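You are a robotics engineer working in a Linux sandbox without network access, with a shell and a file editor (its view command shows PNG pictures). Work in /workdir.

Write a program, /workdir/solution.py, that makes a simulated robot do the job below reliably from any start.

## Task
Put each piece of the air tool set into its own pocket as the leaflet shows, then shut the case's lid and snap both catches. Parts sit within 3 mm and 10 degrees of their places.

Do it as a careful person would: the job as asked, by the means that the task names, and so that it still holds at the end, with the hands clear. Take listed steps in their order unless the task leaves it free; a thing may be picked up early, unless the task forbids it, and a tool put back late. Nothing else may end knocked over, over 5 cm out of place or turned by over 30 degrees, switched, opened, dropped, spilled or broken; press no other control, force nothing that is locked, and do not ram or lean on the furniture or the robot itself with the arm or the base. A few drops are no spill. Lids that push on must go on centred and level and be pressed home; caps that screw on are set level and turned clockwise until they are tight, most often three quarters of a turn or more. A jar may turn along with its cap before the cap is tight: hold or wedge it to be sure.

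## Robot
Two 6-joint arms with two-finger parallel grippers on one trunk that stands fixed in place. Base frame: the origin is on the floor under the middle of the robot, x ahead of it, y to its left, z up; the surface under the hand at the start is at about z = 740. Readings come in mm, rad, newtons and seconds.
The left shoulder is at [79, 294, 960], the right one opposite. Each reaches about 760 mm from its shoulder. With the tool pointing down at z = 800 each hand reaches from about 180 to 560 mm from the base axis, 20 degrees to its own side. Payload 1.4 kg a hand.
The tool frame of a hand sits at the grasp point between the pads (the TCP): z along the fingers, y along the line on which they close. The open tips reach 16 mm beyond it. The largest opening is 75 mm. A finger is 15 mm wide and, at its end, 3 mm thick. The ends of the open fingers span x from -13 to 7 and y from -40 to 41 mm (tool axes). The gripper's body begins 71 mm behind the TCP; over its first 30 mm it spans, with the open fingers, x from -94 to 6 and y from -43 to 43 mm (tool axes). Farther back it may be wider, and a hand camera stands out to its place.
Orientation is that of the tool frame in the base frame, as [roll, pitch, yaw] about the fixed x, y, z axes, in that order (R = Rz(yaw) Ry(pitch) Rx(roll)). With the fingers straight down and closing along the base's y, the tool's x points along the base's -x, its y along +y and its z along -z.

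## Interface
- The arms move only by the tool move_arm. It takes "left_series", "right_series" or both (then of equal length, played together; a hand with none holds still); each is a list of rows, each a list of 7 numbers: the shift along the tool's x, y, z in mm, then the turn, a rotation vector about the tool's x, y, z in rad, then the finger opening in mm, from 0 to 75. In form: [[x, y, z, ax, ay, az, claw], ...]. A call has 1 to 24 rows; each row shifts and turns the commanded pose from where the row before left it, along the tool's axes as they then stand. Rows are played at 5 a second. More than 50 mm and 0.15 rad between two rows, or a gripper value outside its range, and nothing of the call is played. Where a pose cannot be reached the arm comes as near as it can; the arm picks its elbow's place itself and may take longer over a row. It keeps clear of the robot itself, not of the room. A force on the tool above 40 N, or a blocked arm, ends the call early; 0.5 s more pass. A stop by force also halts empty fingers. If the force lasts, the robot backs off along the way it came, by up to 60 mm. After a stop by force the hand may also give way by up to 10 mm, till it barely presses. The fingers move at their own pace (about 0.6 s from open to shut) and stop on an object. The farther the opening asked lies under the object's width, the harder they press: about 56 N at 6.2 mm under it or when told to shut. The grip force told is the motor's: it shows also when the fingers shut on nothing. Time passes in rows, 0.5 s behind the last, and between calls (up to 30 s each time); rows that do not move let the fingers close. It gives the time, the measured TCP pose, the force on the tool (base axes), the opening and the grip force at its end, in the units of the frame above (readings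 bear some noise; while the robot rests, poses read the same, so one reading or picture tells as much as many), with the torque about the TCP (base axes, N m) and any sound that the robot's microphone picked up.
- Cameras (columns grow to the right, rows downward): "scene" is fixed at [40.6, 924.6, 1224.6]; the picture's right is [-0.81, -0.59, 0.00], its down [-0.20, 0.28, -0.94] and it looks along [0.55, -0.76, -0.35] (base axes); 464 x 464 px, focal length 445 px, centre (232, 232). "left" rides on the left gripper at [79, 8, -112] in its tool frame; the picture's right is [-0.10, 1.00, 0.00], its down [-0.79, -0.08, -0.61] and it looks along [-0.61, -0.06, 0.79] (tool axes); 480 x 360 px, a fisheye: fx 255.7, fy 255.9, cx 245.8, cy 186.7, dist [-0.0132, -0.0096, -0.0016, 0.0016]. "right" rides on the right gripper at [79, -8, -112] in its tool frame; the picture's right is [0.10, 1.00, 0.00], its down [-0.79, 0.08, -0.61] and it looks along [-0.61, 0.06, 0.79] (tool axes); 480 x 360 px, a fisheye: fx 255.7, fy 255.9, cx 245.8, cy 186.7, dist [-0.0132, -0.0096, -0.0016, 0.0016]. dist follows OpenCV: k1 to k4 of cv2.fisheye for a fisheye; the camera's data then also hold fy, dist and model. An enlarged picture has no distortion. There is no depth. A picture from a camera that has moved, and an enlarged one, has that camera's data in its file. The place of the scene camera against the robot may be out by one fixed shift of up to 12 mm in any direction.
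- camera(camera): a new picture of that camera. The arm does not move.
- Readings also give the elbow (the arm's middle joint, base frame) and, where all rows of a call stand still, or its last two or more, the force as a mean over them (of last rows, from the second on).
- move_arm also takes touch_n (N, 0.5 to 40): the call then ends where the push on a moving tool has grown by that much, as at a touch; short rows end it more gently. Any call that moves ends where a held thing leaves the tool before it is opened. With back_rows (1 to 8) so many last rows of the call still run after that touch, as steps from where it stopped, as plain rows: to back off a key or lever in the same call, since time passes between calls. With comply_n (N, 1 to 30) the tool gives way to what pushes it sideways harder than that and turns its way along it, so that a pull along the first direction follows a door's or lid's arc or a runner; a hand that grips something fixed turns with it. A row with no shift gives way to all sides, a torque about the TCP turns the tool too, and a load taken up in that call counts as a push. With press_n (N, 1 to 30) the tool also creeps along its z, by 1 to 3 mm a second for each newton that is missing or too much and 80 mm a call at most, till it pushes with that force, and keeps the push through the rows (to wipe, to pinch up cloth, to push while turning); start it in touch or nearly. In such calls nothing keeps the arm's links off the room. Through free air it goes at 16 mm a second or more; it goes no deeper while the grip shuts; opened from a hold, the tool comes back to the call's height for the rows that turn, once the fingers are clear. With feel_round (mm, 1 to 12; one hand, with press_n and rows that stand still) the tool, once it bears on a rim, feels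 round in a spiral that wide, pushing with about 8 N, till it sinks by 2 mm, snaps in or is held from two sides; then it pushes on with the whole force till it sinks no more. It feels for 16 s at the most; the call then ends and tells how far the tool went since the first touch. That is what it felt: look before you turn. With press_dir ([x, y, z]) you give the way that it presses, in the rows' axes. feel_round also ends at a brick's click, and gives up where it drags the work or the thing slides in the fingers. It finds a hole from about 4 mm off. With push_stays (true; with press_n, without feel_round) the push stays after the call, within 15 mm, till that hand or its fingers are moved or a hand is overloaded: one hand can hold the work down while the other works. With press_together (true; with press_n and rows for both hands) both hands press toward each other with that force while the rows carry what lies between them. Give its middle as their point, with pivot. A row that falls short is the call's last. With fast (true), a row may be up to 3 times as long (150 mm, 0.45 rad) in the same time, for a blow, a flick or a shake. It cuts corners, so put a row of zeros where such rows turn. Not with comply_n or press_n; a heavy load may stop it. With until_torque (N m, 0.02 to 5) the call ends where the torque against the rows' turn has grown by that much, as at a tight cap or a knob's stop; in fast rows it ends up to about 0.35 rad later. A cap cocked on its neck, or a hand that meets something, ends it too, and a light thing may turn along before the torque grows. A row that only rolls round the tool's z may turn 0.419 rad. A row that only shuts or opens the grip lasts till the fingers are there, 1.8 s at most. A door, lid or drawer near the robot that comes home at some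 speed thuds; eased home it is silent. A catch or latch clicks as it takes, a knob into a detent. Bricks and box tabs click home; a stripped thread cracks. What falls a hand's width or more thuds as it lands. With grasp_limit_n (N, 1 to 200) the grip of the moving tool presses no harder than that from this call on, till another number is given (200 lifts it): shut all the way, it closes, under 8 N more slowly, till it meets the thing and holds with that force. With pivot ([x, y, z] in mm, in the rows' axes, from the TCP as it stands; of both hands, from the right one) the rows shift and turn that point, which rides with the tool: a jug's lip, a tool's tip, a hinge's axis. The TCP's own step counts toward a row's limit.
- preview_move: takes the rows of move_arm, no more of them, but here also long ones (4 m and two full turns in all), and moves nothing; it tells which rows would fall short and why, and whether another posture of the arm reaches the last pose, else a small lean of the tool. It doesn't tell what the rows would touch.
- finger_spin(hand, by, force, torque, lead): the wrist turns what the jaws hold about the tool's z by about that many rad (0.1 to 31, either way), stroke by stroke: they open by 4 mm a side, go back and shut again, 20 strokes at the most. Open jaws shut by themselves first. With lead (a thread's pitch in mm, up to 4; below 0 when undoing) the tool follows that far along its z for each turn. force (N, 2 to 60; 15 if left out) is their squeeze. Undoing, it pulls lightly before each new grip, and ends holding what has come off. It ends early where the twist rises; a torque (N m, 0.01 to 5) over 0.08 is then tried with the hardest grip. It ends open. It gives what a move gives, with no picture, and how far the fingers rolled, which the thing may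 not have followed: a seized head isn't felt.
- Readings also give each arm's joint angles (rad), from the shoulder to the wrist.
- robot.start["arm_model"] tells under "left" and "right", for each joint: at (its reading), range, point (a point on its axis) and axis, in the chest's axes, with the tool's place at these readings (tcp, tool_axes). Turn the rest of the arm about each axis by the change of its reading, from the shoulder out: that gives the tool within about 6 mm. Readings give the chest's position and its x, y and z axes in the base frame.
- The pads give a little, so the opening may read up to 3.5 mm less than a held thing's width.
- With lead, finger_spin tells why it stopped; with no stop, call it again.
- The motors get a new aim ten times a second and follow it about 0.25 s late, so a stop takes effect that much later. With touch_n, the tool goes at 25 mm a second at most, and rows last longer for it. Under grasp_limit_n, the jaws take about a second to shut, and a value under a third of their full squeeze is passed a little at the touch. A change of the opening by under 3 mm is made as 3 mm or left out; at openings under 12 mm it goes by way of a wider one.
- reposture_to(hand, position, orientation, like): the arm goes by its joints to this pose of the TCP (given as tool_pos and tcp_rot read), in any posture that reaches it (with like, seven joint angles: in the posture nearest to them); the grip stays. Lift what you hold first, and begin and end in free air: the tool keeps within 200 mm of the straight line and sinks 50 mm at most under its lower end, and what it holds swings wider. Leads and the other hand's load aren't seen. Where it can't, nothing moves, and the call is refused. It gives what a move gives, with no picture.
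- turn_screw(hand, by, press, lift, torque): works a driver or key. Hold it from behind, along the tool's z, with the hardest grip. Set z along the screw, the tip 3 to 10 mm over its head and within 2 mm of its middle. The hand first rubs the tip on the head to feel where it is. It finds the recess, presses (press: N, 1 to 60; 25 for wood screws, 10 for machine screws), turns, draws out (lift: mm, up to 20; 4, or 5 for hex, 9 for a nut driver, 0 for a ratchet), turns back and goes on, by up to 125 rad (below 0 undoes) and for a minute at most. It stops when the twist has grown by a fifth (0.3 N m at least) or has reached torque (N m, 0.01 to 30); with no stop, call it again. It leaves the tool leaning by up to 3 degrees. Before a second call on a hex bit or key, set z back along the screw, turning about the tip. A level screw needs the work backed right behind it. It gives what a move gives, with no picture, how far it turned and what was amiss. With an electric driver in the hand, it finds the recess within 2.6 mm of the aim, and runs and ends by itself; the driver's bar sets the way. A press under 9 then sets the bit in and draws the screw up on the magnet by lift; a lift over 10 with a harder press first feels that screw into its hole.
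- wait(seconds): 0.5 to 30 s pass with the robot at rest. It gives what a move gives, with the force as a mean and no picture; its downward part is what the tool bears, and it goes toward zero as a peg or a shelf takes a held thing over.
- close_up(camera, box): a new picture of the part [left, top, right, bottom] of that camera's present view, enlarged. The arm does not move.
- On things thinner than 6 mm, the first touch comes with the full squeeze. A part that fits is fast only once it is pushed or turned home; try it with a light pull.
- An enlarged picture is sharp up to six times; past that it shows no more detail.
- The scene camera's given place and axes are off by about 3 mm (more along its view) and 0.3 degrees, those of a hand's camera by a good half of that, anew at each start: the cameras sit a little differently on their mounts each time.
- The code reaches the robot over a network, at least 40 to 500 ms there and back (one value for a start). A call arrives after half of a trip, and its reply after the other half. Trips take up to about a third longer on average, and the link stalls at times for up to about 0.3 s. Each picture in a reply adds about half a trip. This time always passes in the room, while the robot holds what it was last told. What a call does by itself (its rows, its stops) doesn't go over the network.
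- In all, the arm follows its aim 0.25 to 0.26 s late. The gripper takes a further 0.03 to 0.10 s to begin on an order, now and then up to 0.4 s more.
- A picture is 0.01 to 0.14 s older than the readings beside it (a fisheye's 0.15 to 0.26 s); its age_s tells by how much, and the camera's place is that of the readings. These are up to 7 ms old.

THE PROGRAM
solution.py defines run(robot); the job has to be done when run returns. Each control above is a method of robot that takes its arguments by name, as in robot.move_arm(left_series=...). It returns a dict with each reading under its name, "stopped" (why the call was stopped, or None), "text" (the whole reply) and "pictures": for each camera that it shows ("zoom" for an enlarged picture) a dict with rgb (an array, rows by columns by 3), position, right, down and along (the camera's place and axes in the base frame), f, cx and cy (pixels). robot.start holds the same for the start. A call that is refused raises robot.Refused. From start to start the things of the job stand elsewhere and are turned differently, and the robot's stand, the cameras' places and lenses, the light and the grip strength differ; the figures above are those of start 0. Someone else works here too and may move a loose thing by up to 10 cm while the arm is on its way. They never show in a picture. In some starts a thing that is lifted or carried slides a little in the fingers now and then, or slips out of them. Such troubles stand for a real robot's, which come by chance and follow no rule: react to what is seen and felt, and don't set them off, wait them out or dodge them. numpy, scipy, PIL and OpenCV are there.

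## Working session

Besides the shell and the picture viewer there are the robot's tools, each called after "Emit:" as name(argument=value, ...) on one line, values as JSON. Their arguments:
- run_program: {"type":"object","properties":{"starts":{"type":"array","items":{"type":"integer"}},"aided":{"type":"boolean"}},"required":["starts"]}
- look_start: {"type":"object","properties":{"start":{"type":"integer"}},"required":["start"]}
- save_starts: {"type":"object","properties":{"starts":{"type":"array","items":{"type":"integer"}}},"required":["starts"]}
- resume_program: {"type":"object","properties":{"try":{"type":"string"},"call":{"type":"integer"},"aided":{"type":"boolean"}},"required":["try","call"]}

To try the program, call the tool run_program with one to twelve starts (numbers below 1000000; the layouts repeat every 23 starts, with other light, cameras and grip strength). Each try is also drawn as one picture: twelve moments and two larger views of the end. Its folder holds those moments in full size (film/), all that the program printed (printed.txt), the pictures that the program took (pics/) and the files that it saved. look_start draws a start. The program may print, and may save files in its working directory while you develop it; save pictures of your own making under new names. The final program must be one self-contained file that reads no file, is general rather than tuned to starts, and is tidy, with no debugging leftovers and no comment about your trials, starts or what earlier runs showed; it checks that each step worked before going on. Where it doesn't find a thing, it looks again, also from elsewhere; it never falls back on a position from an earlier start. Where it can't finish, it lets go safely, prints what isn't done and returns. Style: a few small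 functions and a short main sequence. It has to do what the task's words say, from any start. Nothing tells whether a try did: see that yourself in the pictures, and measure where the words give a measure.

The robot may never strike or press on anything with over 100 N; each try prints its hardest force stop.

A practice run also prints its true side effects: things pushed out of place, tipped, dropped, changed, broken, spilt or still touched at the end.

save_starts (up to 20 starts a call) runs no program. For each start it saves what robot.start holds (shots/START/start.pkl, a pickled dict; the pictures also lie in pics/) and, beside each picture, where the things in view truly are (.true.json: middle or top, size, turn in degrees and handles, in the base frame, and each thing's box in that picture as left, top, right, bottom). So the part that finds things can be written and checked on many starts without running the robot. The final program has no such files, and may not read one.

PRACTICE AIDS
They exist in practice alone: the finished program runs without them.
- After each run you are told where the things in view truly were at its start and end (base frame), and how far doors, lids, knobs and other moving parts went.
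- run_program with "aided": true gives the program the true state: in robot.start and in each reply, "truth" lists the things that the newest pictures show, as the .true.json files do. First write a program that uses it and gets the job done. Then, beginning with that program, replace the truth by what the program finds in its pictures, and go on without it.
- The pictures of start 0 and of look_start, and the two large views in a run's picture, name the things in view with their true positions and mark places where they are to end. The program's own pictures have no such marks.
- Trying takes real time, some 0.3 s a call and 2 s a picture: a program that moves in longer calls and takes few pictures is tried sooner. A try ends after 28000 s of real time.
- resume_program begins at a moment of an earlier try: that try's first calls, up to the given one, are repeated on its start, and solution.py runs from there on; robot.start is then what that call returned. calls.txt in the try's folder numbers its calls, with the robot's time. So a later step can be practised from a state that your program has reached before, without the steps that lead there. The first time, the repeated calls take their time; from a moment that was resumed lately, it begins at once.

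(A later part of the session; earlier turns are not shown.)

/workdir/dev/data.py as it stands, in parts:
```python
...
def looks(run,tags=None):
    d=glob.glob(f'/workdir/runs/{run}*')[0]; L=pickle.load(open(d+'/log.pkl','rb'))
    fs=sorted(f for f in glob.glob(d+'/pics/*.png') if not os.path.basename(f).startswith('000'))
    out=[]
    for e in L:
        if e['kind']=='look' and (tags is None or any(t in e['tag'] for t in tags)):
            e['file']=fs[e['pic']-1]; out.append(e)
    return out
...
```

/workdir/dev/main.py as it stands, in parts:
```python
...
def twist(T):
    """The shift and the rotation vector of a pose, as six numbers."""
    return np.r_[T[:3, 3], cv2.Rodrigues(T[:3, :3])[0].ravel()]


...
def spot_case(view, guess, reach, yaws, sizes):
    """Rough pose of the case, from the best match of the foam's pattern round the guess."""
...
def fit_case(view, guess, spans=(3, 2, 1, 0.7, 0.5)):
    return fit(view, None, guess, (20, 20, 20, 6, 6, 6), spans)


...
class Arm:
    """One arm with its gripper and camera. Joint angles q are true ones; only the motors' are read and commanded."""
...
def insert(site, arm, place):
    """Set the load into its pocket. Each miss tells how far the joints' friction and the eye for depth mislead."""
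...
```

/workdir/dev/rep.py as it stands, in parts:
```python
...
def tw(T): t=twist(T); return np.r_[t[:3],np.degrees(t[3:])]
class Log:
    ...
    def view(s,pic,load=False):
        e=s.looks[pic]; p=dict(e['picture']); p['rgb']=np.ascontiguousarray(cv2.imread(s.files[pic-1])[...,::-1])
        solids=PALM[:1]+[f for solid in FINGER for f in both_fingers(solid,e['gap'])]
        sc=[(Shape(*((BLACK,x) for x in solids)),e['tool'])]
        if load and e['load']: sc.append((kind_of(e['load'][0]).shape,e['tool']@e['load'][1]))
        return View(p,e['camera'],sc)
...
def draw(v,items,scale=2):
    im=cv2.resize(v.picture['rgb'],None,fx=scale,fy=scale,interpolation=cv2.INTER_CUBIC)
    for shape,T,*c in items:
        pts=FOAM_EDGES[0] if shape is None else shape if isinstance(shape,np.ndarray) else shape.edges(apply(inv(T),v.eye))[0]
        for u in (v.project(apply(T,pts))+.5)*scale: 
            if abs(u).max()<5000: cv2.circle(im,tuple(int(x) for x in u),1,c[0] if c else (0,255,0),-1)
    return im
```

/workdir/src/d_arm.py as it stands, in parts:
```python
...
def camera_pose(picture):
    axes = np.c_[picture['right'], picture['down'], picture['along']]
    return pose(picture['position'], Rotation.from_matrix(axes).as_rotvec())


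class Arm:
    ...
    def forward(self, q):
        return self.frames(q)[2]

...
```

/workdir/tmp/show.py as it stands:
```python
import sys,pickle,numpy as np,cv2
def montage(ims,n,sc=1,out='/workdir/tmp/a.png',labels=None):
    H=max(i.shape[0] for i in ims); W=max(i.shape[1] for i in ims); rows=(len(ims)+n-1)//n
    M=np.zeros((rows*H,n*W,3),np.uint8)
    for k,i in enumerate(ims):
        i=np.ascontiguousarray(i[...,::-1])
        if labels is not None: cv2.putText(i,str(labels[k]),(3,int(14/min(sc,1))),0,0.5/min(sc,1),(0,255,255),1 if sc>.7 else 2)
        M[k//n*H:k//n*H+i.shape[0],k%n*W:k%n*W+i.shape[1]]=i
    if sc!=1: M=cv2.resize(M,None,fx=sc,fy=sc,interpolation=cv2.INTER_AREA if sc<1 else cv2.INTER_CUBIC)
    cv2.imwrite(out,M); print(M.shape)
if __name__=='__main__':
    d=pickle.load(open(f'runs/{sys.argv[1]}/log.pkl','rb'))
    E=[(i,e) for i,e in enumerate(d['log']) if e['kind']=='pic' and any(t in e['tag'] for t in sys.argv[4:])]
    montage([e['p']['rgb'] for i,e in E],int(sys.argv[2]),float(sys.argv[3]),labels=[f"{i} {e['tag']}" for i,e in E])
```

```bash
cd /workdir; cat tmp/mv2.py; ./py tmp/mv2.py 053_start87 676 692;  ./py tmp/mv2.py 053_start87 284 294; sed -n 680,692p runs/053_start87/calls.txt | cut -c1-200
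```

```text
from rep import *
L=Log(sys.argv[1]); a,b=map(int,sys.argv[2:4])
for e in L.log:
    if e['kind']=='move' and a<=e['n']<=b:
        side='left' if 'left_series' in e['kw'] else 'right'; S=np.array(e['kw'][side+'_series']); r=e['r']
        T={t['name']:t for t in r.get('truth') or []}; c=T.get('air tool case',{}).get('centre'); l=T.get('clear case lid',{}).get('centre'); g=T.get(sys.argv[4],{}).get('centre') if len(sys.argv)>4 else ''
        print(e['n'],side[0],len(S),'d',S[:,:3].sum(0).round(),'pos',np.round(r[side+'_tool_pos']),'F',np.round(r[side+'_force']),'gap',r[side+'_finger_gap'],round(r[side+'_grip_force']),c,g,(r['stopped'] or '')[:20])
    if e['kind']=='look' and a<=e['n']<=b: print(e['n'],'look',e['pic'],e['tag'])
676 r 9 d [ 29. 133.  -2.] pos [432.  17. 888.] F [0. 0. 0.] gap 54.4 0 [501.0, -50.0, 752.0]  
677 look 288 look_among
678 r 11 d [-28. -25.   7.] pos [465.  -3. 894.] F [-6. -4. -2.] gap 54.4 0 [501.0, -50.0, 752.0]  
679 look 289 look_among
680 r 11 d [ 29. -24. -16.] pos [464. -44. 885.] F [ 4.  2. -1.] gap 54.4 0 [501.0, -50.0, 752.0]  
681 look 290 look_among
682 r 19 d [-36.  57.  27.] pos [478.  24. 889.] F [-7. -8. -1.] gap 54.4 0 [501.0, -50.0, 752.0]  
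683 look 291 look_among
684 r 16 d [-26. -23.   8.] pos [510.   3. 898.] F [-11.  -6.  -2.] gap 54.4 0 [501.0, -50.0, 752.0]  
685 look 292 look_among
686 r 11 d [ 27. -21. -17.] pos [499.  -4. 869.] F [11.  7.  0.] gap 54.4 0 [501.0, -50.0, 752.0]  stopped in row 2 (ri
687 r 8 d [ -5.   2. -54.] pos [508.   3. 875.] F [11.  8. -0.] gap 54.4 0 [501.0, -50.0, 752.0]  stopped in row 5 (ri
688 r 8 d [  51.  -24. -148.] pos [ 438.  -68. 1012.] F [7. 4. 4.] gap 54.4 0 [501.0, -50.0, 752.0]  
689 look 293 relocate_case
690 look 294 relocate_case
691 r 19 d [ 204. -522.  -85.] pos [ 208. -517. 1011.] F [ 3. -3.  1.] gap 54.4 0 None  
692 l 22 d [-185. -624.  180.] pos [452.   8. 886.] F [-3.  3. -0.] gap 74.8 0 [501.0, -50.0, 752.0]  
284 look 127 look_at_table
285 r 20 d [ -57. -151.  211.] pos [ 668. -341.  839.] F [-11.   1.  -1.] gap 44.9 0 [501.0, -51.0, 752.0]  
286 look 128 look_at_table
287 r 10 d [7. 6. 7.] pos [ 670. -339.  837.] F [-12.  -0.  -1.] gap 30.0 0 [501.0, -51.0, 752.0]  
288 look 129 look_at_table
289 r 24 d [19.  0. 44.] pos [ 671. -340.  821.] F [ 8.  0. -0.] gap 30.0 0 [501.0, -51.0, 752.0]  stopped in row 9 (ri
290 r 3 d [-6.  5. -7.] pos [ 653. -338.  800.] F [ 3.  0. -2.] gap 30.0 0 None  stopped in row 3 (ri
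291 r 9 d [-20.  -0. -42.] pos [ 644. -338.  805.] F [14.  0. -0.] gap 30.0 0 None  stopped in row 4 (ri
292 r 16 d [ 127.  238. -263.] pos [ 443.  -63. 1004.] F [5. 3. 2.] gap 30.0 0 [501.0, -51.0, 752.0]  
293 look 130 relocate_case
294 r 15 d [ 100. -371.  142.] pos [ 365. -388.  822.] F [ 3. -1. -1.] gap 44.1 0 [501.0, -51.0, 752.0]  
680 1566.2 s move_arm
681 1566.4 s close_up
682 1571.4 s move_arm
683 1571.6 s close_up
684 1575.7 s move_arm
685 1575.9 s close_up
686 1577.2 s move_arm
687 1578.8 s move_arm
688 1581.1 s move_arm
689 1581.3 s close_up
690 1581.8 s close_up
691 1586.9 s move_arm
692 1592.1 s move_arm
```

```bash
cd /workdir; cat > tmp/r3.py <<'EOF'
from rep import *
L=Log('053_start87')
class R: pass
r=R(); r.start=L.log[0]['start']; arms={s:Arm(r,s) for s in ('left','right')}
for e in L.log:
    if e['kind']=='look':
        a=arms[e['side']]; d=tw(inv(a.forward(e['motors'])@a.given_mount)@camera_pose(e['picture']))
        if norm(d[:3])>0.5 or e['pic']>286 and e['pic']<296: print(e['pic'],e['tag'],d,'motors',e['motors'].round(2).tolist(),e['picture'].get('age_s'))
for e in L.log:
    if e['kind']=='move' and (682<=e['n']<=688 or 285<=e['n']<=292): print(e['n'],e['r']['right_joint angles'],e['r']['time'])
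EOF
./py tmp/r3.py; cat src/g_grasp.py
```

```text
2 sight_fingers [ 0.2 -0.5  0.4 -0.1 -0.  -0.1] motors [0.71, 0.4, 1.4, 0.88, 1.58, 0.02] 0.22
3 calibrate [ 0.2 -0.5  0.4 -0.1 -0.  -0. ] motors [0.71, 0.4, 1.4, 0.88, 1.58, 0.02] 0.23
6 calibrate [ 0.1 -0.5  0.5 -0.   0.  -0.1] motors [0.96, 0.33, 1.81, 0.29, 1.85, 0.36] 0.216
8 calibrate [ 0.5 -0.3  0.1 -0.   0.  -0.1] motors [0.64, 0.89, 0.95, 0.91, 1.16, -0.83] 0.239
11 calibrate [ 0.4 -0.5  0.2 -0.   0.  -0.1] motors [0.86, 0.95, 0.94, 0.73, 1.82, 0.48] 0.209
15 calibrate [ 0.3 -0.6 -0.3  0.  -0.1  0. ] motors [0.57, 0.55, 1.28, 1.05, 1.75, 0.97] 0.186
17 calibrate [-1.1 -2.1 -2.   0.4  0.  -0.1] motors [0.86, 0.01, 2.2, 0.17, 1.83, 0.39] 0.203
19 calibrate [-0.7  0.2  0.3  0.1  0.1  0.1] motors [0.6, 0.78, 1.03, 1.02, 1.36, -0.78] 0.195
20 calibrate [-0.5  0.2  0.1  0.1  0.   0.1] motors [0.32, 0.56, 1.25, 1.16, 1.29, -1.31] 0.206
21 calibrate [ 0.1  0.1  0.5  0.1 -0.1  0.1] motors [0.44, 0.25, 2.04, 0.18, 1.28, -0.37] 0.206
22 calibrate [0.2 0.7 0.  0.1 0.  0.1] motors [0.66, 0.92, 0.92, 0.94, 1.65, 0.46] 0.176
45 see_load [ 0.5 -0.2 -0.  -0.1  0.1 -0.1] motors [0.63, 1.05, 0.92, 1.11, 1.58, -0.93] 0.217
46 press_in [ 0.5 -0.1  0.  -0.1  0.  -0. ] motors [0.64, 1.07, 0.97, 1.04, 1.58, -0.93] 0.212
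47 look_among [ 0.4 -0.5 -0.2 -0.1  0.  -0.1] motors [0.64, 1.03, 0.9, 1.15, 1.57, -0.93] 0.23
53 look_at_table [ 0.5 -0.6  0.3 -0.1 -0.  -0.1] motors [0.26, 1.32, 0.63, 0.27, 1.3, -0.22] 0.208
54 look_at_table [ 0.4 -0.6  0.4 -0.1 -0.  -0.1] motors [0.26, 1.32, 0.63, 0.27, 1.3, -0.22] 0.229
62 look_among [ 0.2 -0.3  0.4 -0.   0.  -0.1] motors [0.62, 0.78, 0.94, 1.14, 1.57, 0.02] 0.211
65 look_among [ 0.4 -0.7  0.3 -0.1  0.  -0.1] motors [0.51, 0.33, 1.9, 0.54, 1.15, -0.87] 0.209
66 look_among [ 0.6  0.2  0.  -0.  -0.  -0.1] motors [0.27, 0.66, 1.12, 1.21, 1.58, 0.03] 0.236
72 look_among [-0.7  0.1  0.4  0.   0.1  0.1] motors [0.41, 0.83, 1.08, 0.77, 1.14, -0.81] 0.205
75 look_among [-0.1  0.3  0.4  0.1  0.   0.1] motors [0.3, 0.67, 1.12, 1.15, 1.55, 0.03] 0.196
81 look_at_table [ 0.2 -0.3  0.4 -0.  -0.  -0.1] motors [-0.11, 0.4, 2.16, 0.29, 1.54, -0.11] 0.233
83 see_load [ 0.5 -0.6  0.7 -0.   0.1 -0. ] motors [0.66, 1.07, 0.86, 0.94, 1.73, 0.65] 0.235
89 see_load [ 0.8 -0.5 -0.  -0.1 -0.  -0.1] motors [0.53, 1.1, 0.85, 0.88, 1.16, -0.97] 0.221
90 press_in [ 0.6 -0.1 -0.  -0.  -0.  -0. ] motors [0.53, 1.11, 0.91, 0.8, 1.15, -0.97] 0.232
91 look_among [ 0.6 -0.4 -0.  -0.2  0.  -0. ] motors [0.53, 1.08, 0.84, 0.9, 1.15, -0.97] 0.232
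92 look_at_table [-0.  -1.  -0.1 -0.2  0.  -0. ] motors [0.25, 0.53, 1.93, 0.64, 1.58, -1.75] 0.222
93 look_at_table [ 0.6 -0.3 -0.1 -0.1  0.  -0. ] motors [0.26, 0.54, 1.93, 0.62, 1.57, -1.75] 0.215
94 see_load [ 0.5 -0.2  0.1 -0.1  0.  -0. ] motors [0.25, 0.58, 1.93, 0.6, 1.56, -1.75] 0.214
95 see_load [ 0.4 -0.3 -0.  -0.2 -0.  -0.1] motors [0.71, 1.02, 1.01, 1.06, 1.57, -0.85] 0.232
97 look_among [ 0.4 -0.   0.3 -0.1 -0.  -0. ] motors [0.72, 1.0, 0.97, 1.13, 1.57, -0.84] 0.209
98 look_at_table [ 0.2 -0.5  0.2 -0.   0.  -0. ] motors [0.21, 0.93, 1.19, 0.48, 1.51, -0.11] 0.237
99 look_at_table [ 0.7 -0.4  0.3 -0.1  0.  -0.1] motors [0.22, 0.95, 1.2, 0.46, 1.51, -0.1] 0.223
101 see_load [-0.2 -0.5  0.3  0.   0.1 -0.1] motors [0.18, 0.57, 1.97, 0.1, 1.66, 0.17] 0.221
102 look_at_table [ 0.6 -0.4 -0.4 -0.1  0.  -0. ] motors [0.06, 1.01, 0.99, 1.14, 1.31, -1.72] 0.222
103 look_at_table [ 0.4 -0.4 -0.  -0.1  0.  -0.1] motors [0.05, 1.03, 0.97, 1.13, 1.32, -1.74] 0.239
104 see_load [ 0.5 -0.3 -0.1 -0.1  0.  -0. ] motors [0.06, 1.07, 0.98, 1.11, 1.32, -1.74] 0.212
116 look_at_table [-0.3 -0.2  0.4 -0.1  0.1 -0. ] motors [0.27, 0.5, 1.22, 0.86, 1.72, 0.27] 0.215
117 look_at_table [-0.3 -0.2  0.4 -0.1  0.1 -0. ] motors [0.27, 0.5, 1.22, 0.86, 1.72, 0.27] 0.225
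118 look_at_table [-0.3 -0.2  0.4 -0.1  0.1 -0. ] motors [0.27, 0.5, 1.22, 0.86, 1.72, 0.27] 0.212
132 look_at_table [ 0.1  0.  -0.5  0.1 -0.  -0. ] motors [-0.36, 0.39, 2.05, 0.58, 1.54, 0.48] 0.189
143 see_load [-0.5  0.4 -0.  -0.   0.   0.1] motors [0.58, 0.83, 1.31, 0.88, 1.55, -0.45] 0.187
147 look_at_table [ 1.3 -2.3 -1.1  0.4  0.1  0.3] motors [-0.15, 1.02, 1.02, 0.44, 1.19, -0.49] 0.176
149 see_load [-0.4  0.5  0.2  0.1 -0.   0.1] motors [-0.14, 1.02, 1.17, 0.26, 1.22, -0.42] 0.2
151 press_in [-0.1  0.  -0.8 -0.  -0.   0.1] motors [0.74, 0.94, 1.27, 0.96, 2.21, 1.83] 0.196
152 look_among [-0.2 -0.2 -0.5  0.  -0.   0.1] motors [0.74, 0.85, 1.2, 1.12, 2.21, 1.82] 0.2
155 see_load [ 0.4  0.1 -0.3  0.2 -0.1  0.1] motors [-0.37, 1.25, 0.8, 0.21, 1.51, -0.01] 0.178
160 look_at_table [-0.2  0.6  0.4  0.1  0.   0.1] motors [-0.04, 0.75, 1.52, 0.76, 1.55, -0.51] 0.203
162 see_load [-1.1  0.2  0.1  0.1  0.1  0.1] motors [0.49, 1.07, 0.89, 1.07, 1.53, -1.76] 0.186
163 press_in [-0.9  0.1  0.   0.   0.1  0.1] motors [0.49, 1.12, 0.85, 1.07, 1.53, -1.77] 0.187
164 see_load [-0.6  0.5 -0.2  0.1  0.   0.1] motors [0.48, 1.11, 0.81, 1.12, 1.53, -1.77] 0.2
165 press_in [-0.9 -0.   0.2  0.   0.   0.1] motors [0.49, 1.14, 0.84, 1.07, 1.53, -1.76] 0.195
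166 look_among [-0.8  0.2  0.   0.   0.   0.1] motors [0.48, 1.1, 0.72, 1.2, 1.53, -1.76] 0.207
174 sight_tab [ 0.3 -0.6  0.  -0.  -0.1 -0. ] motors [0.72, 0.87, 1.24, -0.34, 2.28, 0.2] 0.213
178 see_load [-0.3 -0.6 -0.3  0.  -0.   0. ] motors [-0.2, 0.93, 1.3, 0.86, 1.28, 1.38] 0.198
180 look_at_part [-0.8  0.4  0.5  0.1  0.   0.1] motors [-0.22, 0.95, 1.19, 1.08, 0.8, -1.87] 0.207
181 look_at_part [-0.7 -0.   0.6  0.   0.1  0.1] motors [-0.27, 0.76, 1.62, 0.65, 0.74, -1.92] 0.191
182 see_load [-0.7  0.3  0.5  0.1  0.   0. ] motors [-0.3, 0.7, 1.9, 0.24, 0.66, -1.97] 0.197
186 look_among [-0.1  0.5  0.3  0.1 -0.   0. ] motors [-0.08, 0.41, 1.86, 0.43, 1.13, -0.85] 0.198
189 see_load [ 0.3  0.4 -0.2  0.1 -0.   0. ] motors [0.09, 1.05, 1.02, 0.94, 1.54, -0.27] 0.191
192 press_in [ 0.1  0.5 -0.3  0.1  0.   0.1] motors [0.4, 0.82, 1.46, 0.75, 1.54, 0.42] 0.18
200 look_among [-0.3  0.3  0.4  0.1  0.   0.1] motors [0.31, 0.59, 1.61, 0.56, 1.53, -0.02] 0.18
206 press_in [ 0.4  0.5 -0.1  0.1 -0.   0.1] motors [0.31, 0.76, 1.55, 0.72, 1.54, 0.34] 0.184
208 look_among [-0.5  0.2 -0.2  0.   0.1  0.1] motors [0.55, 0.24, 2.0, 0.48, 1.97, 0.93] 0.178
210 look_among [-0.5  0.3  0.5  0.1  0.   0.1] motors [0.17, 0.21, 2.03, 0.47, 1.12, -0.87] 0.192
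225 look_among [ 0.4 -0.3 -0.4 -0.  -0.1  0. ] motors [0.45, 0.59, 1.48, 0.62, 1.95, 0.88] 0.204
227 look_among [-0.3 -0.1  0.5  0.  -0.1  0.1] motors [0.16, 0.56, 1.54, 0.6, 1.14, -0.83] 0.208
230 see_load [-0.3  0.5 -0.   0.1  0.   0.1] motors [0.3, 0.89, 1.23, 0.66, 1.6, 0.23] 0.199
232 relocate_case [0.2 0.3 0.4 0.1 0.1 0. ] motors [0.54, 0.67, 0.86, 1.33, 1.55, 0.03] 0.184
241 look_among [ 0.2  0.4  0.3  0.1 -0.   0.1] motors [0.41, 0.48, 1.61, 0.58, 1.55, 0.04] 0.192
242 look_among [ 0.2  0.4  0.3  0.1 -0.   0.1] motors [0.41, 0.48, 1.61, 0.58, 1.55, 0.04] 0.186
244 look_at_table [-0.5  0.2  0.2  0.1  0.   0. ] motors [-0.12, 0.76, 1.51, 0.5, 1.5, -0.11] 0.206
249 look_among [ 0.4 -0.3  0.3 -0.1  0.  -0. ] motors [0.59, 0.72, 1.23, 0.79, 1.58, 0.03] 0.241
250 look_among [ 0.4 -0.3  0.3 -0.1  0.  -0. ] motors [0.59, 0.72, 1.23, 0.79, 1.58, 0.03] 0.211
251 look_among [ 0.4 -0.3  0.3 -0.1  0.  -0. ] motors [0.59, 0.72, 1.23, 0.79, 1.58, 0.03] 0.225
252 look_among [ 0.4 -0.3  0.3 -0.1  0.  -0. ] motors [0.59, 0.72, 1.23, 0.79, 1.58, 0.03] 0.239
253 look_among [ 0.4 -0.2  0.3 -0.1  0.  -0. ] motors [0.59, 0.72, 1.23, 0.79, 1.58, 0.03] 0.22
257 look_among [-0.3  0.3  0.3  0.1  0.   0.1] motors [0.41, 0.48, 1.61, 0.58, 1.55, 0.04] 0.191
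264 look_among [ 0.3 -0.2  0.6 -0.   0.  -0.1] motors [0.59, 0.71, 1.23, 0.79, 1.58, 0.03] 0.233
265 look_among [ 0.2 -0.2  0.7 -0.   0.  -0.1] motors [0.59, 0.71, 1.23, 0.79, 1.58, 0.03] 0.227
266 look_among [ 0.2 -0.2  0.7 -0.   0.  -0.1] motors [0.59, 0.71, 1.23, 0.79, 1.58, 0.03] 0.231
267 look_among [ 0.2 -0.2  0.7 -0.   0.  -0.1] motors [0.59, 0.71, 1.23, 0.79, 1.58, 0.03] 0.229
268 look_among [ 0.3 -0.2  0.8 -0.   0.  -0.1] motors [0.59, 0.71, 1.23, 0.79, 1.58, 0.03] 0.226
280 look_among [ 0.7  0.3  1.9 -0.6  0.1 -0. ] motors [0.59, 0.73, 1.21, 0.81, 1.58, 0.03] 0.233
281 look_among [ 0.7  0.3  1.9 -0.6  0.1 -0. ] motors [0.59, 0.73, 1.21, 0.81, 1.58, 0.03] 0.223
282 look_among [ 0.7  0.2  1.9 -0.6  0.1 -0. ] motors [0.59, 0.73, 1.21, 0.81, 1.58, 0.03] 0.214
283 look_among [ 0.7  0.2  1.9 -0.6  0.1 -0. ] motors [0.59, 0.73, 1.21, 0.81, 1.58, 0.03] 0.221
287 look_among [-0.1  0.2  0.5  0.1  0.   0. ] motors [0.41, 0.48, 1.6, 0.58, 1.55, 0.03] 0.192
288 look_among [ 0.8  0.  -0.4  0.1  0.   0.1] motors [0.77, 0.58, 1.49, 0.63, 1.96, 0.89] 0.189
289 look_among [-0.2  0.2  0.3  0.1 -0.   0.1] motors [0.62, 0.79, 1.06, 0.93, 1.55, 0.03] 0.176
290 look_among [-0.3  0.3  0.2 -0.  -0.   0.1] motors [0.48, 0.56, 1.54, 0.61, 1.14, -0.84] 0.183
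291 look_among [-0.   0.  -0.1  0.   0.   0. ] motors [0.72, 0.74, 1.22, 0.72, 1.95, 0.87] 0.196
292 look_among [-0.3  0.5  0.4  0.   0.1  0. ] motors [0.58, 1.08, 0.51, 1.19, 1.55, 0.03] 0.207
293 relocate_case [-0.3  0.3  0.5 -0.   0.1  0.1] motors [0.54, 0.65, 0.82, 1.38, 1.54, 0.03] 0.2
294 relocate_case [-0.3  0.3  0.6 -0.1  0.   0.1] motors [0.54, 0.65, 0.82, 1.38, 1.54, 0.03] 0.204
295 look_among [ 0.5 -0.3  0.1 -0.1 -0.  -0.1] motors [0.64, 0.68, 1.29, 0.77, 1.58, 0.03] 0.214
296 look_among [ 0.5 -0.3  0.1 -0.1 -0.  -0.1] motors [0.64, 0.68, 1.29, 0.77, 1.58, 0.03] 0.221
303 look_among [ 0.5 -0.4  0.  -0.  -0.  -0.1] motors [0.46, 0.48, 1.67, 0.62, 1.16, -0.85] 0.222
305 look_at_part [ 0.4 -0.4  0.  -0.1  0.  -0. ] motors [0.57, 0.79, 1.4, 0.69, 1.41, -0.99] 0.241
307 see_load [ 0.5 -0.6  0.1 -0.1  0.  -0.1] motors [0.6, 0.82, 1.35, 0.78, 1.37, -0.93] 0.213
308 relocate_case [ 0.2 -0.4  0.2 -0.1 -0.  -0. ] motors [0.75, 0.63, 0.98, 1.17, 1.58, 0.03] 0.24
309 see_load [ 0.6 -0.   0.2 -0.  -0.  -0.1] motors [0.25, 0.53, 1.95, 0.38, 1.52, -0.21] 0.218
313 see_load [ 0.4 -0.3 -0.1 -0.1  0.  -0.1] motors [0.63, 1.06, 0.91, 1.12, 1.57, -0.93] 0.233
314 press_in [ 0.5 -0.4  0.  -0.2  0.1 -0.1] motors [0.64, 1.08, 0.98, 1.03, 1.57, -0.93] 0.218
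315 look_among [ 0.7 -0.2  0.2 -0.1  0.   0. ] motors [0.64, 1.03, 0.91, 1.15, 1.57, -0.94] 0.232
318 look_among [-0.5  0.2  0.4  0.1  0.   0.2] motors [0.47, 0.44, 1.71, 0.54, 1.13, -0.85] 0.199
320 look_among [-0.4  0.3  0.4 -0.   0.   0. ] motors [0.58, 1.09, 0.49, 1.18, 1.54, 0.03] 0.179
285 [-0.045, 1.141, 0.0, 0.693, 0.738, 1.772, 0.475] 739.3
287 [-0.038, 1.197, 0.0, 0.586, 0.806, 1.794, 0.522] 743.0
289 [-0.038, 1.25, 0.0, 0.545, 0.815, 1.801, 0.536] 746.0
290 [-0.035, 1.267, 0.0, 0.567, 0.86, 1.812, 0.55] 747.3
291 [-0.037, 1.25, 0.0, 0.571, 0.908, 1.812, 0.55] 748.6
292 [0.545, 0.628, 0.0, 0.894, 1.3, 1.555, 0.033] 752.7
682 [0.719, 0.737, 0.0, 1.225, 0.723, 1.953, 0.874] 1571.4
684 [0.581, 1.082, 0.0, 0.513, 1.19, 1.545, 0.03] 1575.7
686 [0.581, 1.117, 0.0, 0.546, 1.206, 1.538, 0.021] 1577.2
687 [0.583, 1.121, 0.0, 0.525, 1.173, 1.538, 0.021] 1578.8
688 [0.538, 0.648, 0.0, 0.822, 1.381, 1.543, 0.035] 1581.1

# ---------------------------------------------------------------- planning a grasp

PITCH_COSTS = {0: 0, -15: 0.3, -28: 1, 15: 1.2, -37: 2, -44: 3, 25: 3, -50: 4, 32: 5,
               **{pitch: -0.5 * pitch - 21.5 for pitch in np.arange(-53, -67, -1.5)}}
EASY = 9                            # the highest cost of a transfer that is fine enough for a pocket

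# Where a part can be taken, the best first: into its pocket, or onto the table with a lean. A fussy way ends only
# where the next step is easy.
POCKET = 'pocket'
WAYS = [POCKET, *itertools.product((0, 90, 180), (True, False))]


def lowest_tip(T, gap):
    return np.min(FINGER[0] @ (T[2, :3] * (1, 0, 1)) - (FINGER[0][:, 1] + gap / 2) * abs(T[2, 1])) + T[2, 3]


@dataclass(eq=False)
class Grasp:
    arm: Arm
    kind: Kind
    hold: np.ndarray    # the tool's pose in the part's frame
    width: float
    opening: float
    margin: float = 0.5     # the room that the hand keeps when it puts the part down

    def lift(self, place):
        """How far the hand has to rise from the part at a place for the fingertips to be well clear of it."""
        return apply(place, self.kind.shape.points)[:, 2].max() - lowest_tip(place @ self.hold, 0) + 22

    def above(self, place):
        return raised(place @ self.hold, self.lift(place))


def strain(arm, T):
    """How awkward it is for an arm to go down to a pose; infinite where it cannot."""
    belly = np.min(BULK @ T[2, :3]) + T[2, 3] - TABLE
    if belly < 0.5 or arm.room(q := arm.inverse(T)) < 0.03:
        return np.inf
    room = min(arm.room(q), arm.room(arm.inverse(raised(T, 58))))
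    posture = 4 * max(0.9 - q[2], 0) + 0.3 * (abs(q[5]) + abs(q[4] - np.pi / 2))
    return 0.15 / room + posture + max(9 - belly, 0) if room > 0.03 else np.inf


def grasps(site, part):
    """The (cost, grasp) within reach for a part where it lies, the easiest first."""
    options, floor = [], max(apply(part.pose, part.kind.shape.points)[:, 2].min(), site.floor(part.middle) - 1.5)
    for frame, width, opening, cost in part.kind.grips:
        contact = part.pose @ frame @ pose(Z * 5)
        roll = np.degrees(np.arcsin(np.clip(contact[2, 0], -1, 1)))
        for side, (pitch, extra) in itertools.product((1, -1) if abs(roll) < 35 else (), PITCH_COSTS.items()):
            T = hand(contact[:3, 3], heading(contact) + 90 * side, pitch, -roll * side) @ pose(-PINCH)
            T = raised(T, contact[2, 3] - 5 - lowest_tip(T, 0))
            short = max(floor + 3 - lowest_tip(T, opening), 0)
            T = raised(T, short)
            options += [(cost + extra + abs(roll) / 10 + short + strain(arm, T) + site.whim(),
                         Grasp(arm, part.kind, inv(part.pose) @ T, width, opening))
                        for arm in site.free_arms() if short < 4.5]
    return sorted((option for option in options if option[0] < np.inf), key=merit_of)


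def can_lower(site, part, grasp, place, margin):
    """Whether the hand is clear of everything on its way down to the part at a place."""
    arm, T, boxes = grasp.arm, place @ grasp.hold, site.boxes(grasp.arm, [part, 'idle arm', 'table'])
    return all(clearance(arm, arm.inverse(raised(T, up)), boxes, grasp.opening) > need
               for up, need in ((0, margin), (12, margin + 2), (grasp.lift(place), margin + 6)))


def can_take(site, part, grasp, give=0):
    fingers = apply(grasp.hold, np.vstack(both_fingers(FINGER_SKIN, grasp.opening)))
    margin = (2 if part.stands else 0.5) - give
    return part.kind.shape.apart(fingers) > 2 and can_lower(site, part, grasp, part.pose, margin)


def best_place(site, part, grasp, places, limit, suits=lambda place: True):
    """The easiest (cost, place) under the limit at which a grasp can put a part down, or None."""
    options = [(extra + 1.5 * strain(grasp.arm, place @ grasp.hold), place) for extra, place in places]
    options = sorted((option for option in options if option[0] < limit), key=merit_of)
    return next((o for o in options if can_lower(site, part, grasp, o[1], grasp.margin) and suits(o[1])), None)


def pocket_places(site, grasp):
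    """The (cost, pose) of a part as deep in a free pocket of its kind as the fingers can take it."""
    kind, tips = grasp.kind, lowest_tip(grasp.hold, grasp.opening)
    seat = raised(site.case @ site.free_seats(kind)[0], max(kind.depth + 0.8 - tips, 0))
    return [(0, seat @ turned(Z, yaw)) for yaw in np.arange(0, 360, kind.period or 20) if tips > 3.8]


def table_spots(site, part, arm, boxes):
    """The (cost, frame) of free spots of the table near an arm, in all headings."""
    bearing = np.vstack([apply(site.case, TRAY.points)[:, :2], *site.standing])
    low, high = bearing.min(0) + max(part.kind.radius - 35, 0), bearing.max(0)
    grid = block(np.arange(max(low[0], 280), min(high[0], 570), 45), np.arange(30, 520, 55) * arm.sign, [TABLE])
    crowding = lambda spot: 6 * np.exp(-gap_to(boxes, spot[None] + Z * 10, part.kind.radius) / 30)
    spots = [(norm(spot - part.middle) / 200 + crowding(spot) + site.whim() / 2, spot)
             for spot in grid if low[1] < spot[1] < high[1]]
    return [(cost, pose(spot) @ turned(Z, yaw))
            for cost, spot in sorted(spots, key=merit_of)[:6] for yaw in range(0, 360, 30)]


def table_chooser(site, part, lean, fussy):
    later = site.supposing(0, lid=LID_OPEN, holder=None, loose=[other for other in site.loose if other is not part])
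    states = site, later, later.supposing(FULL_DRAW)
    each = (state.boxes(site.free_arms()[0], [part, 'idle arm', 'table']) for state in states)
    kind, boxes, known = part.kind, [np.concatenate(column) for column in zip(*each)], {}
    spots = {arm: table_spots(later, part, arm, boxes) for arm in site.free_arms()}
    slants = part.lean > lean == 0 and kind.shape.high[2] < 25      # a flat part settles from a slant by itself
    angles = (0, 15, -15, 30, -30) if slants else (90, -90) if lean == 90 else (lean,)

    def suits(place):
        moved = laid_down(kind, place, 45)
        key = (*moved.middle.round(), *moved.pose[:2, 2].round(1), round(heading(moved.pose)) % (kind.period or 1))
        if key not in known:
            known[key] = gap_to(boxes, apply(place, kind.skin)) > 12 and (
                not fussy or best_grasp(later, moved, (lean - 90, False) if lean else POCKET, EASY - 2))
        return known[key]

    def choose(grasp, limit):
        across = heading(grasp.hold @ turned(Z, 90)) if lean or part.lean else 0
        stances = [(abs(abs(angle) - lean) / 7, kind.resting(turned(X, angle) @ turned(Z, -across)))
                   for angle in angles]
        places = [(cost + extra, spot @ stance) for cost, spot in spots[grasp.arm] for extra, stance in stances]
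        return best_place(site, part, grasp, places, limit, suits)

    return choose


def chooser(site, part, way):
    """A function that gives, for a grasp and a limit, the best (cost, place) at the end of a way, or None."""
    if way == POCKET:
        return lambda grasp, limit: best_place(site, part, grasp, pocket_places(site, grasp), limit)
    return table_chooser(site, part, *way)


def best_grasp(site, part, way, easy=EASY):
    """The easiest grasp that takes a part along a way, or None."""
    lean, limit = (0, easy) if way == POCKET else (way[0], np.inf)
    if not 0 <= part.lean - lean <= (0 if way == POCKET else 90):
        return None
    best, choose = None, chooser(site, part, way)
    for cost, grasp in grasps(site, part):
        option = cost + 0.5 < limit and can_take(site, part, grasp) and choose(grasp, limit - cost)
        if option:
            best, limit = grasp, cost + option[0] - 0.5
    return best
```

```bash
cd /workdir; cat > tmp/r4.py <<'EOF'
from rep import *
L=Log('053_start87')
site,n=pickle.load(open(L.dir+'/ck_524.pkl','rb'))
ims=[]
for pic in (291,292,293,320):
    v=L.view(pic); im=draw(v,[(None,site.case)],1); ims.append(cv2.resize(im,(340,340)))
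    rough=spot_case(v,site.case,(80,80),(-6,-3,0,3,6),(0.9,1,1.1)); c,m=fit_case(v,rough,(8,5,3,2,1,.7))
    e=L.looks[pic]; print(pic,m,'tool err',tw(inv(e['tool'])@site.case@inv(c)@e['tool']),e['command'].round(2).tolist(),e['motors'].round(2).tolist(),np.degrees(e['errors'][:6]))
montage(ims,4)
EOF
./py tmp/r4.py
```

```text
291 0.5824789 tool err [-3.2  1.2  0.2  0.1  0.1  0. ] [0.72, 0.75, 1.22, 0.73, 1.96, 0.88] [0.72, 0.74, 1.22, 0.72, 1.95, 0.87] [-0.7  0.4 -0.5  5.7  1.6 -1. ]
292 0.10466818 tool err [-51.8  73.1  -7.1  -0.9   5.5   0.1] [0.58, 1.11, 0.49, 1.2, 1.54, 0.02] [0.58, 1.08, 0.51, 1.19, 1.55, 0.03] [-0.7  0.4 -0.5  5.7  1.6 -1. ]
293 0.686683 tool err [-20.6  -1.1 -24.7  -0.2  -6.4   0. ] [0.53, 0.64, 0.86, 1.34, 1.55, 0.04] [0.54, 0.65, 0.82, 1.38, 1.54, 0.03] [-0.7  0.4 -0.5  5.7  1.6 -1. ]
320 0.13501407 tool err [-10.5 120.7  32.5  14.3   1.7  -1.2] [0.58, 1.11, 0.48, 1.2, 1.54, 0.02] [0.58, 1.09, 0.49, 1.18, 1.54, 0.03] [-0.7  0.4 -0.5  5.7  1.6 -1. ]
(340, 1360, 3)
```

View /workdir/tmp/a.png

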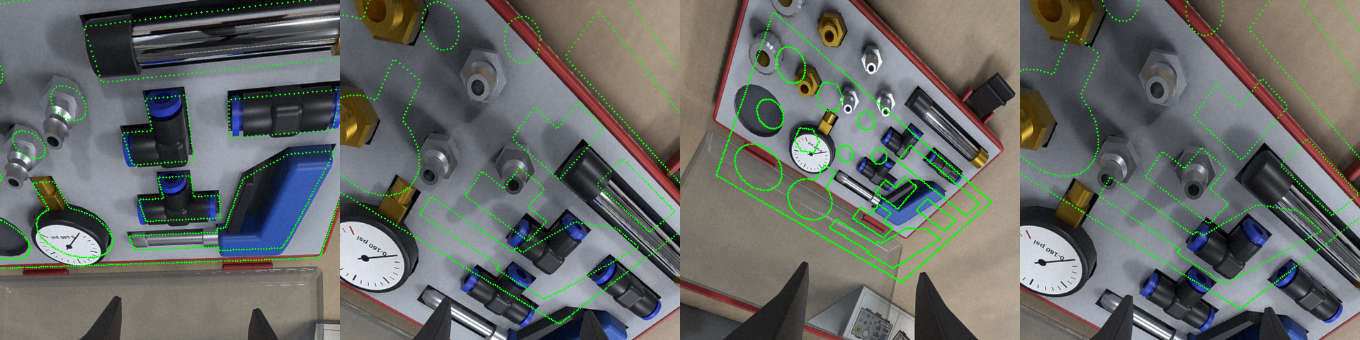

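```bash
cd /workdir; cat > tmp/r5.py <<'EOF'
import pickle,glob,numpy as np,sys
sys.path.insert(0,'dev'); 
from main import *
np.set_printoptions(precision=1,suppress=True,linewidth=200)
for d in sorted(glob.glob('runs/05[0-9]_*')+glob.glob('runs/04[5-9]_*')):
    try: log=pickle.load(open(d+'/log.pkl','rb'))
    except Exception as e: continue
    looks={e['pic']:e for e in log if e['kind']=='look'}
    best={}
    for e in log:
        if e['kind']=='fit' and e['pic'] in looks and looks[e['pic']]['motors'][2]<0.60 and e['caller'] in('fit_case','track','<genexpr>'):
            if e['pic'] not in best or e['met']>best[e['pic']]['met']: best[e['pic']]=e
    for p,e in best.items():
        l=looks[p]; t=twist(inv(e['guess'])@e['T'])
        print(d[5:],p,l['tag'],l['side'][0],e['name'],'elbow %.2f cmd %.2f'%(l['motors'][2],l['command'][2]),'err %.1f'%np.degrees(l['errors'][2]),'met %.2f'%e['met'],t[:3])
EOF
./py tmp/r5.py | tail -70; cat > tmp/r4.py <<'EOF'
from rep import *
L=Log('053_start87')
site,n=pickle.load(open(L.dir+'/ck_524.pkl','rb'))
for pic in (293,294,297,301,302,303):
    v=L.view(pic)
    rough=spot_case(v,site.case,(80,80),(-6,-3,0,3,6),(0.9,1,1.1)); c,m=fit_case(v,rough,(8,5,3,2,1,.7))
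    e=L.looks[pic]; print(pic,e['side'],m,'tool err',tw(inv(e['tool'])@site.case@inv(c)@e['tool']),e['motors'].round(2).tolist())
EOF
./py tmp/r4.py
```

```text
051_start47 14 calibrate r case elbow 0.56 cmd 0.55 err -1.2 met 1.00 [-0.2  0.3  0.5]
051_start47 20 calibrate r case elbow 0.53 cmd 0.55 err -2.1 met 1.00 [-0.4 -0.9  0.1]
051_start47 116 look_at_table r dial gauge elbow 0.52 cmd 0.54 err -2.8 met 0.95 [2.3 1.4 0. ]
051_start50 20 calibrate r case elbow 0.58 cmd 0.56 err -0.6 met 1.00 [ 1.8  0.3 -0.6]
051_start50 110 look_at_table r steel nipple elbow 0.58 cmd 0.58 err -0.5 met 0.73 [ 0.8 -0.8 -0.1]
051_start54 14 calibrate r case elbow 0.57 cmd 0.55 err -1.1 met 1.00 [-0.3  1.   0.4]
051_start65 115 look_at_table r dial gauge elbow 0.56 cmd 0.55 err -0.0 met 0.96 [ 2.8 -3.3 -1. ]
051_start65 131 relocate_case l case elbow 0.56 cmd 0.60 err -0.1 met 0.96 [-1.7  0.6  0.4]
053_start70 16 calibrate r case elbow 0.47 cmd 0.50 err -1.1 met 1.00 [-2.6  1.1  2.8]
053_start70 19 calibrate r case elbow 0.56 cmd 0.57 err -3.2 met 0.98 [ 2.   2.5 -2.2]
053_start70 113 look_among r case elbow 0.59 cmd 0.59 err -2.6 met 0.88 [ 0.6 -1.8 -2.5]
053_start70 117 look_at_table r dial gauge elbow 0.57 cmd 0.58 err -2.6 met 0.64 [-5.3 -0.2 -1.4]
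053_start70 123 look_at_table r dial gauge elbow 0.56 cmd 0.56 err -2.6 met 0.65 [-6.1 -0.1 -0.9]
053_start70 126 look_at_table r dial gauge elbow 0.55 cmd 0.55 err -2.6 met 0.54 [-18.5  -1.5  -5.7]
053_start70 132 look_at_table r dial gauge elbow 0.57 cmd 0.57 err -2.6 met 0.60 [-1.1 -0.3  0.9]
053_start70 135 look_at_table r dial gauge elbow 0.58 cmd 0.57 err -2.6 met 0.54 [-8.9  1.3 -2.3]
053_start70 147 look_at_table l dial gauge elbow 0.54 cmd 0.51 err 0.2 met 0.48 [3.5 8.5 1.1]
053_start74 11 calibrate l case elbow 0.56 cmd 0.55 err -0.2 met 1.00 [ 1.2 -0.7 -0.5]
053_start85 11 calibrate l case elbow 0.59 cmd 0.60 err -0.0 met 1.00 [ 0.2 -0.6 -0.4]
053_start87 129 look_at_table r steel nipple elbow 0.59 cmd 0.59 err -0.5 met 0.92 [ 4.3 -6.  -5.3]
053_start87 292 look_among r case elbow 0.51 cmd 0.49 err -0.5 met 0.05 [  5.3   7.2 -16.3]
053_start87 320 look_among r case elbow 0.49 cmd 0.48 err -0.5 met 0.06 [ 1.2  0.5 -9.8]
053_start88 115 look_at_table r dial gauge elbow 0.59 cmd 0.61 err -0.3 met 0.99 [ 0.8 -1.  -0.7]
293 right 0.686683 tool err [-20.6  -1.1 -24.7  -0.2  -6.4   0. ] [0.54, 0.65, 0.82, 1.38, 1.54, 0.03]
294 right 0.6887075 tool err [-13.2  -1.2 -14.2  -0.2  -4.1   0. ] [0.54, 0.65, 0.82, 1.38, 1.54, 0.03]
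297 right 0.51024765 tool err [-2.4  0.3  1.3  0.1 -0.1  0. ] [0.4, 0.35, 1.75, 0.56, 1.54, 0.04]
301 left 0.5692606 tool err [-1.4 -0.6  1.9  0.  -0.3 -0.1] [0.78, 0.51, 1.61, 0.65, 1.99, 0.89]
302 left 0.6993488 tool err [ 0.2  1.4 -0.9  0.  -0.  -0.2] [0.62, 0.96, 0.77, 1.26, 1.58, 0.03]
303 left 0.65561426 tool err [-0.9  2.   0.4  0.1  0.1 -0.1] [0.46, 0.48, 1.67, 0.62, 1.16, -0.85]
```

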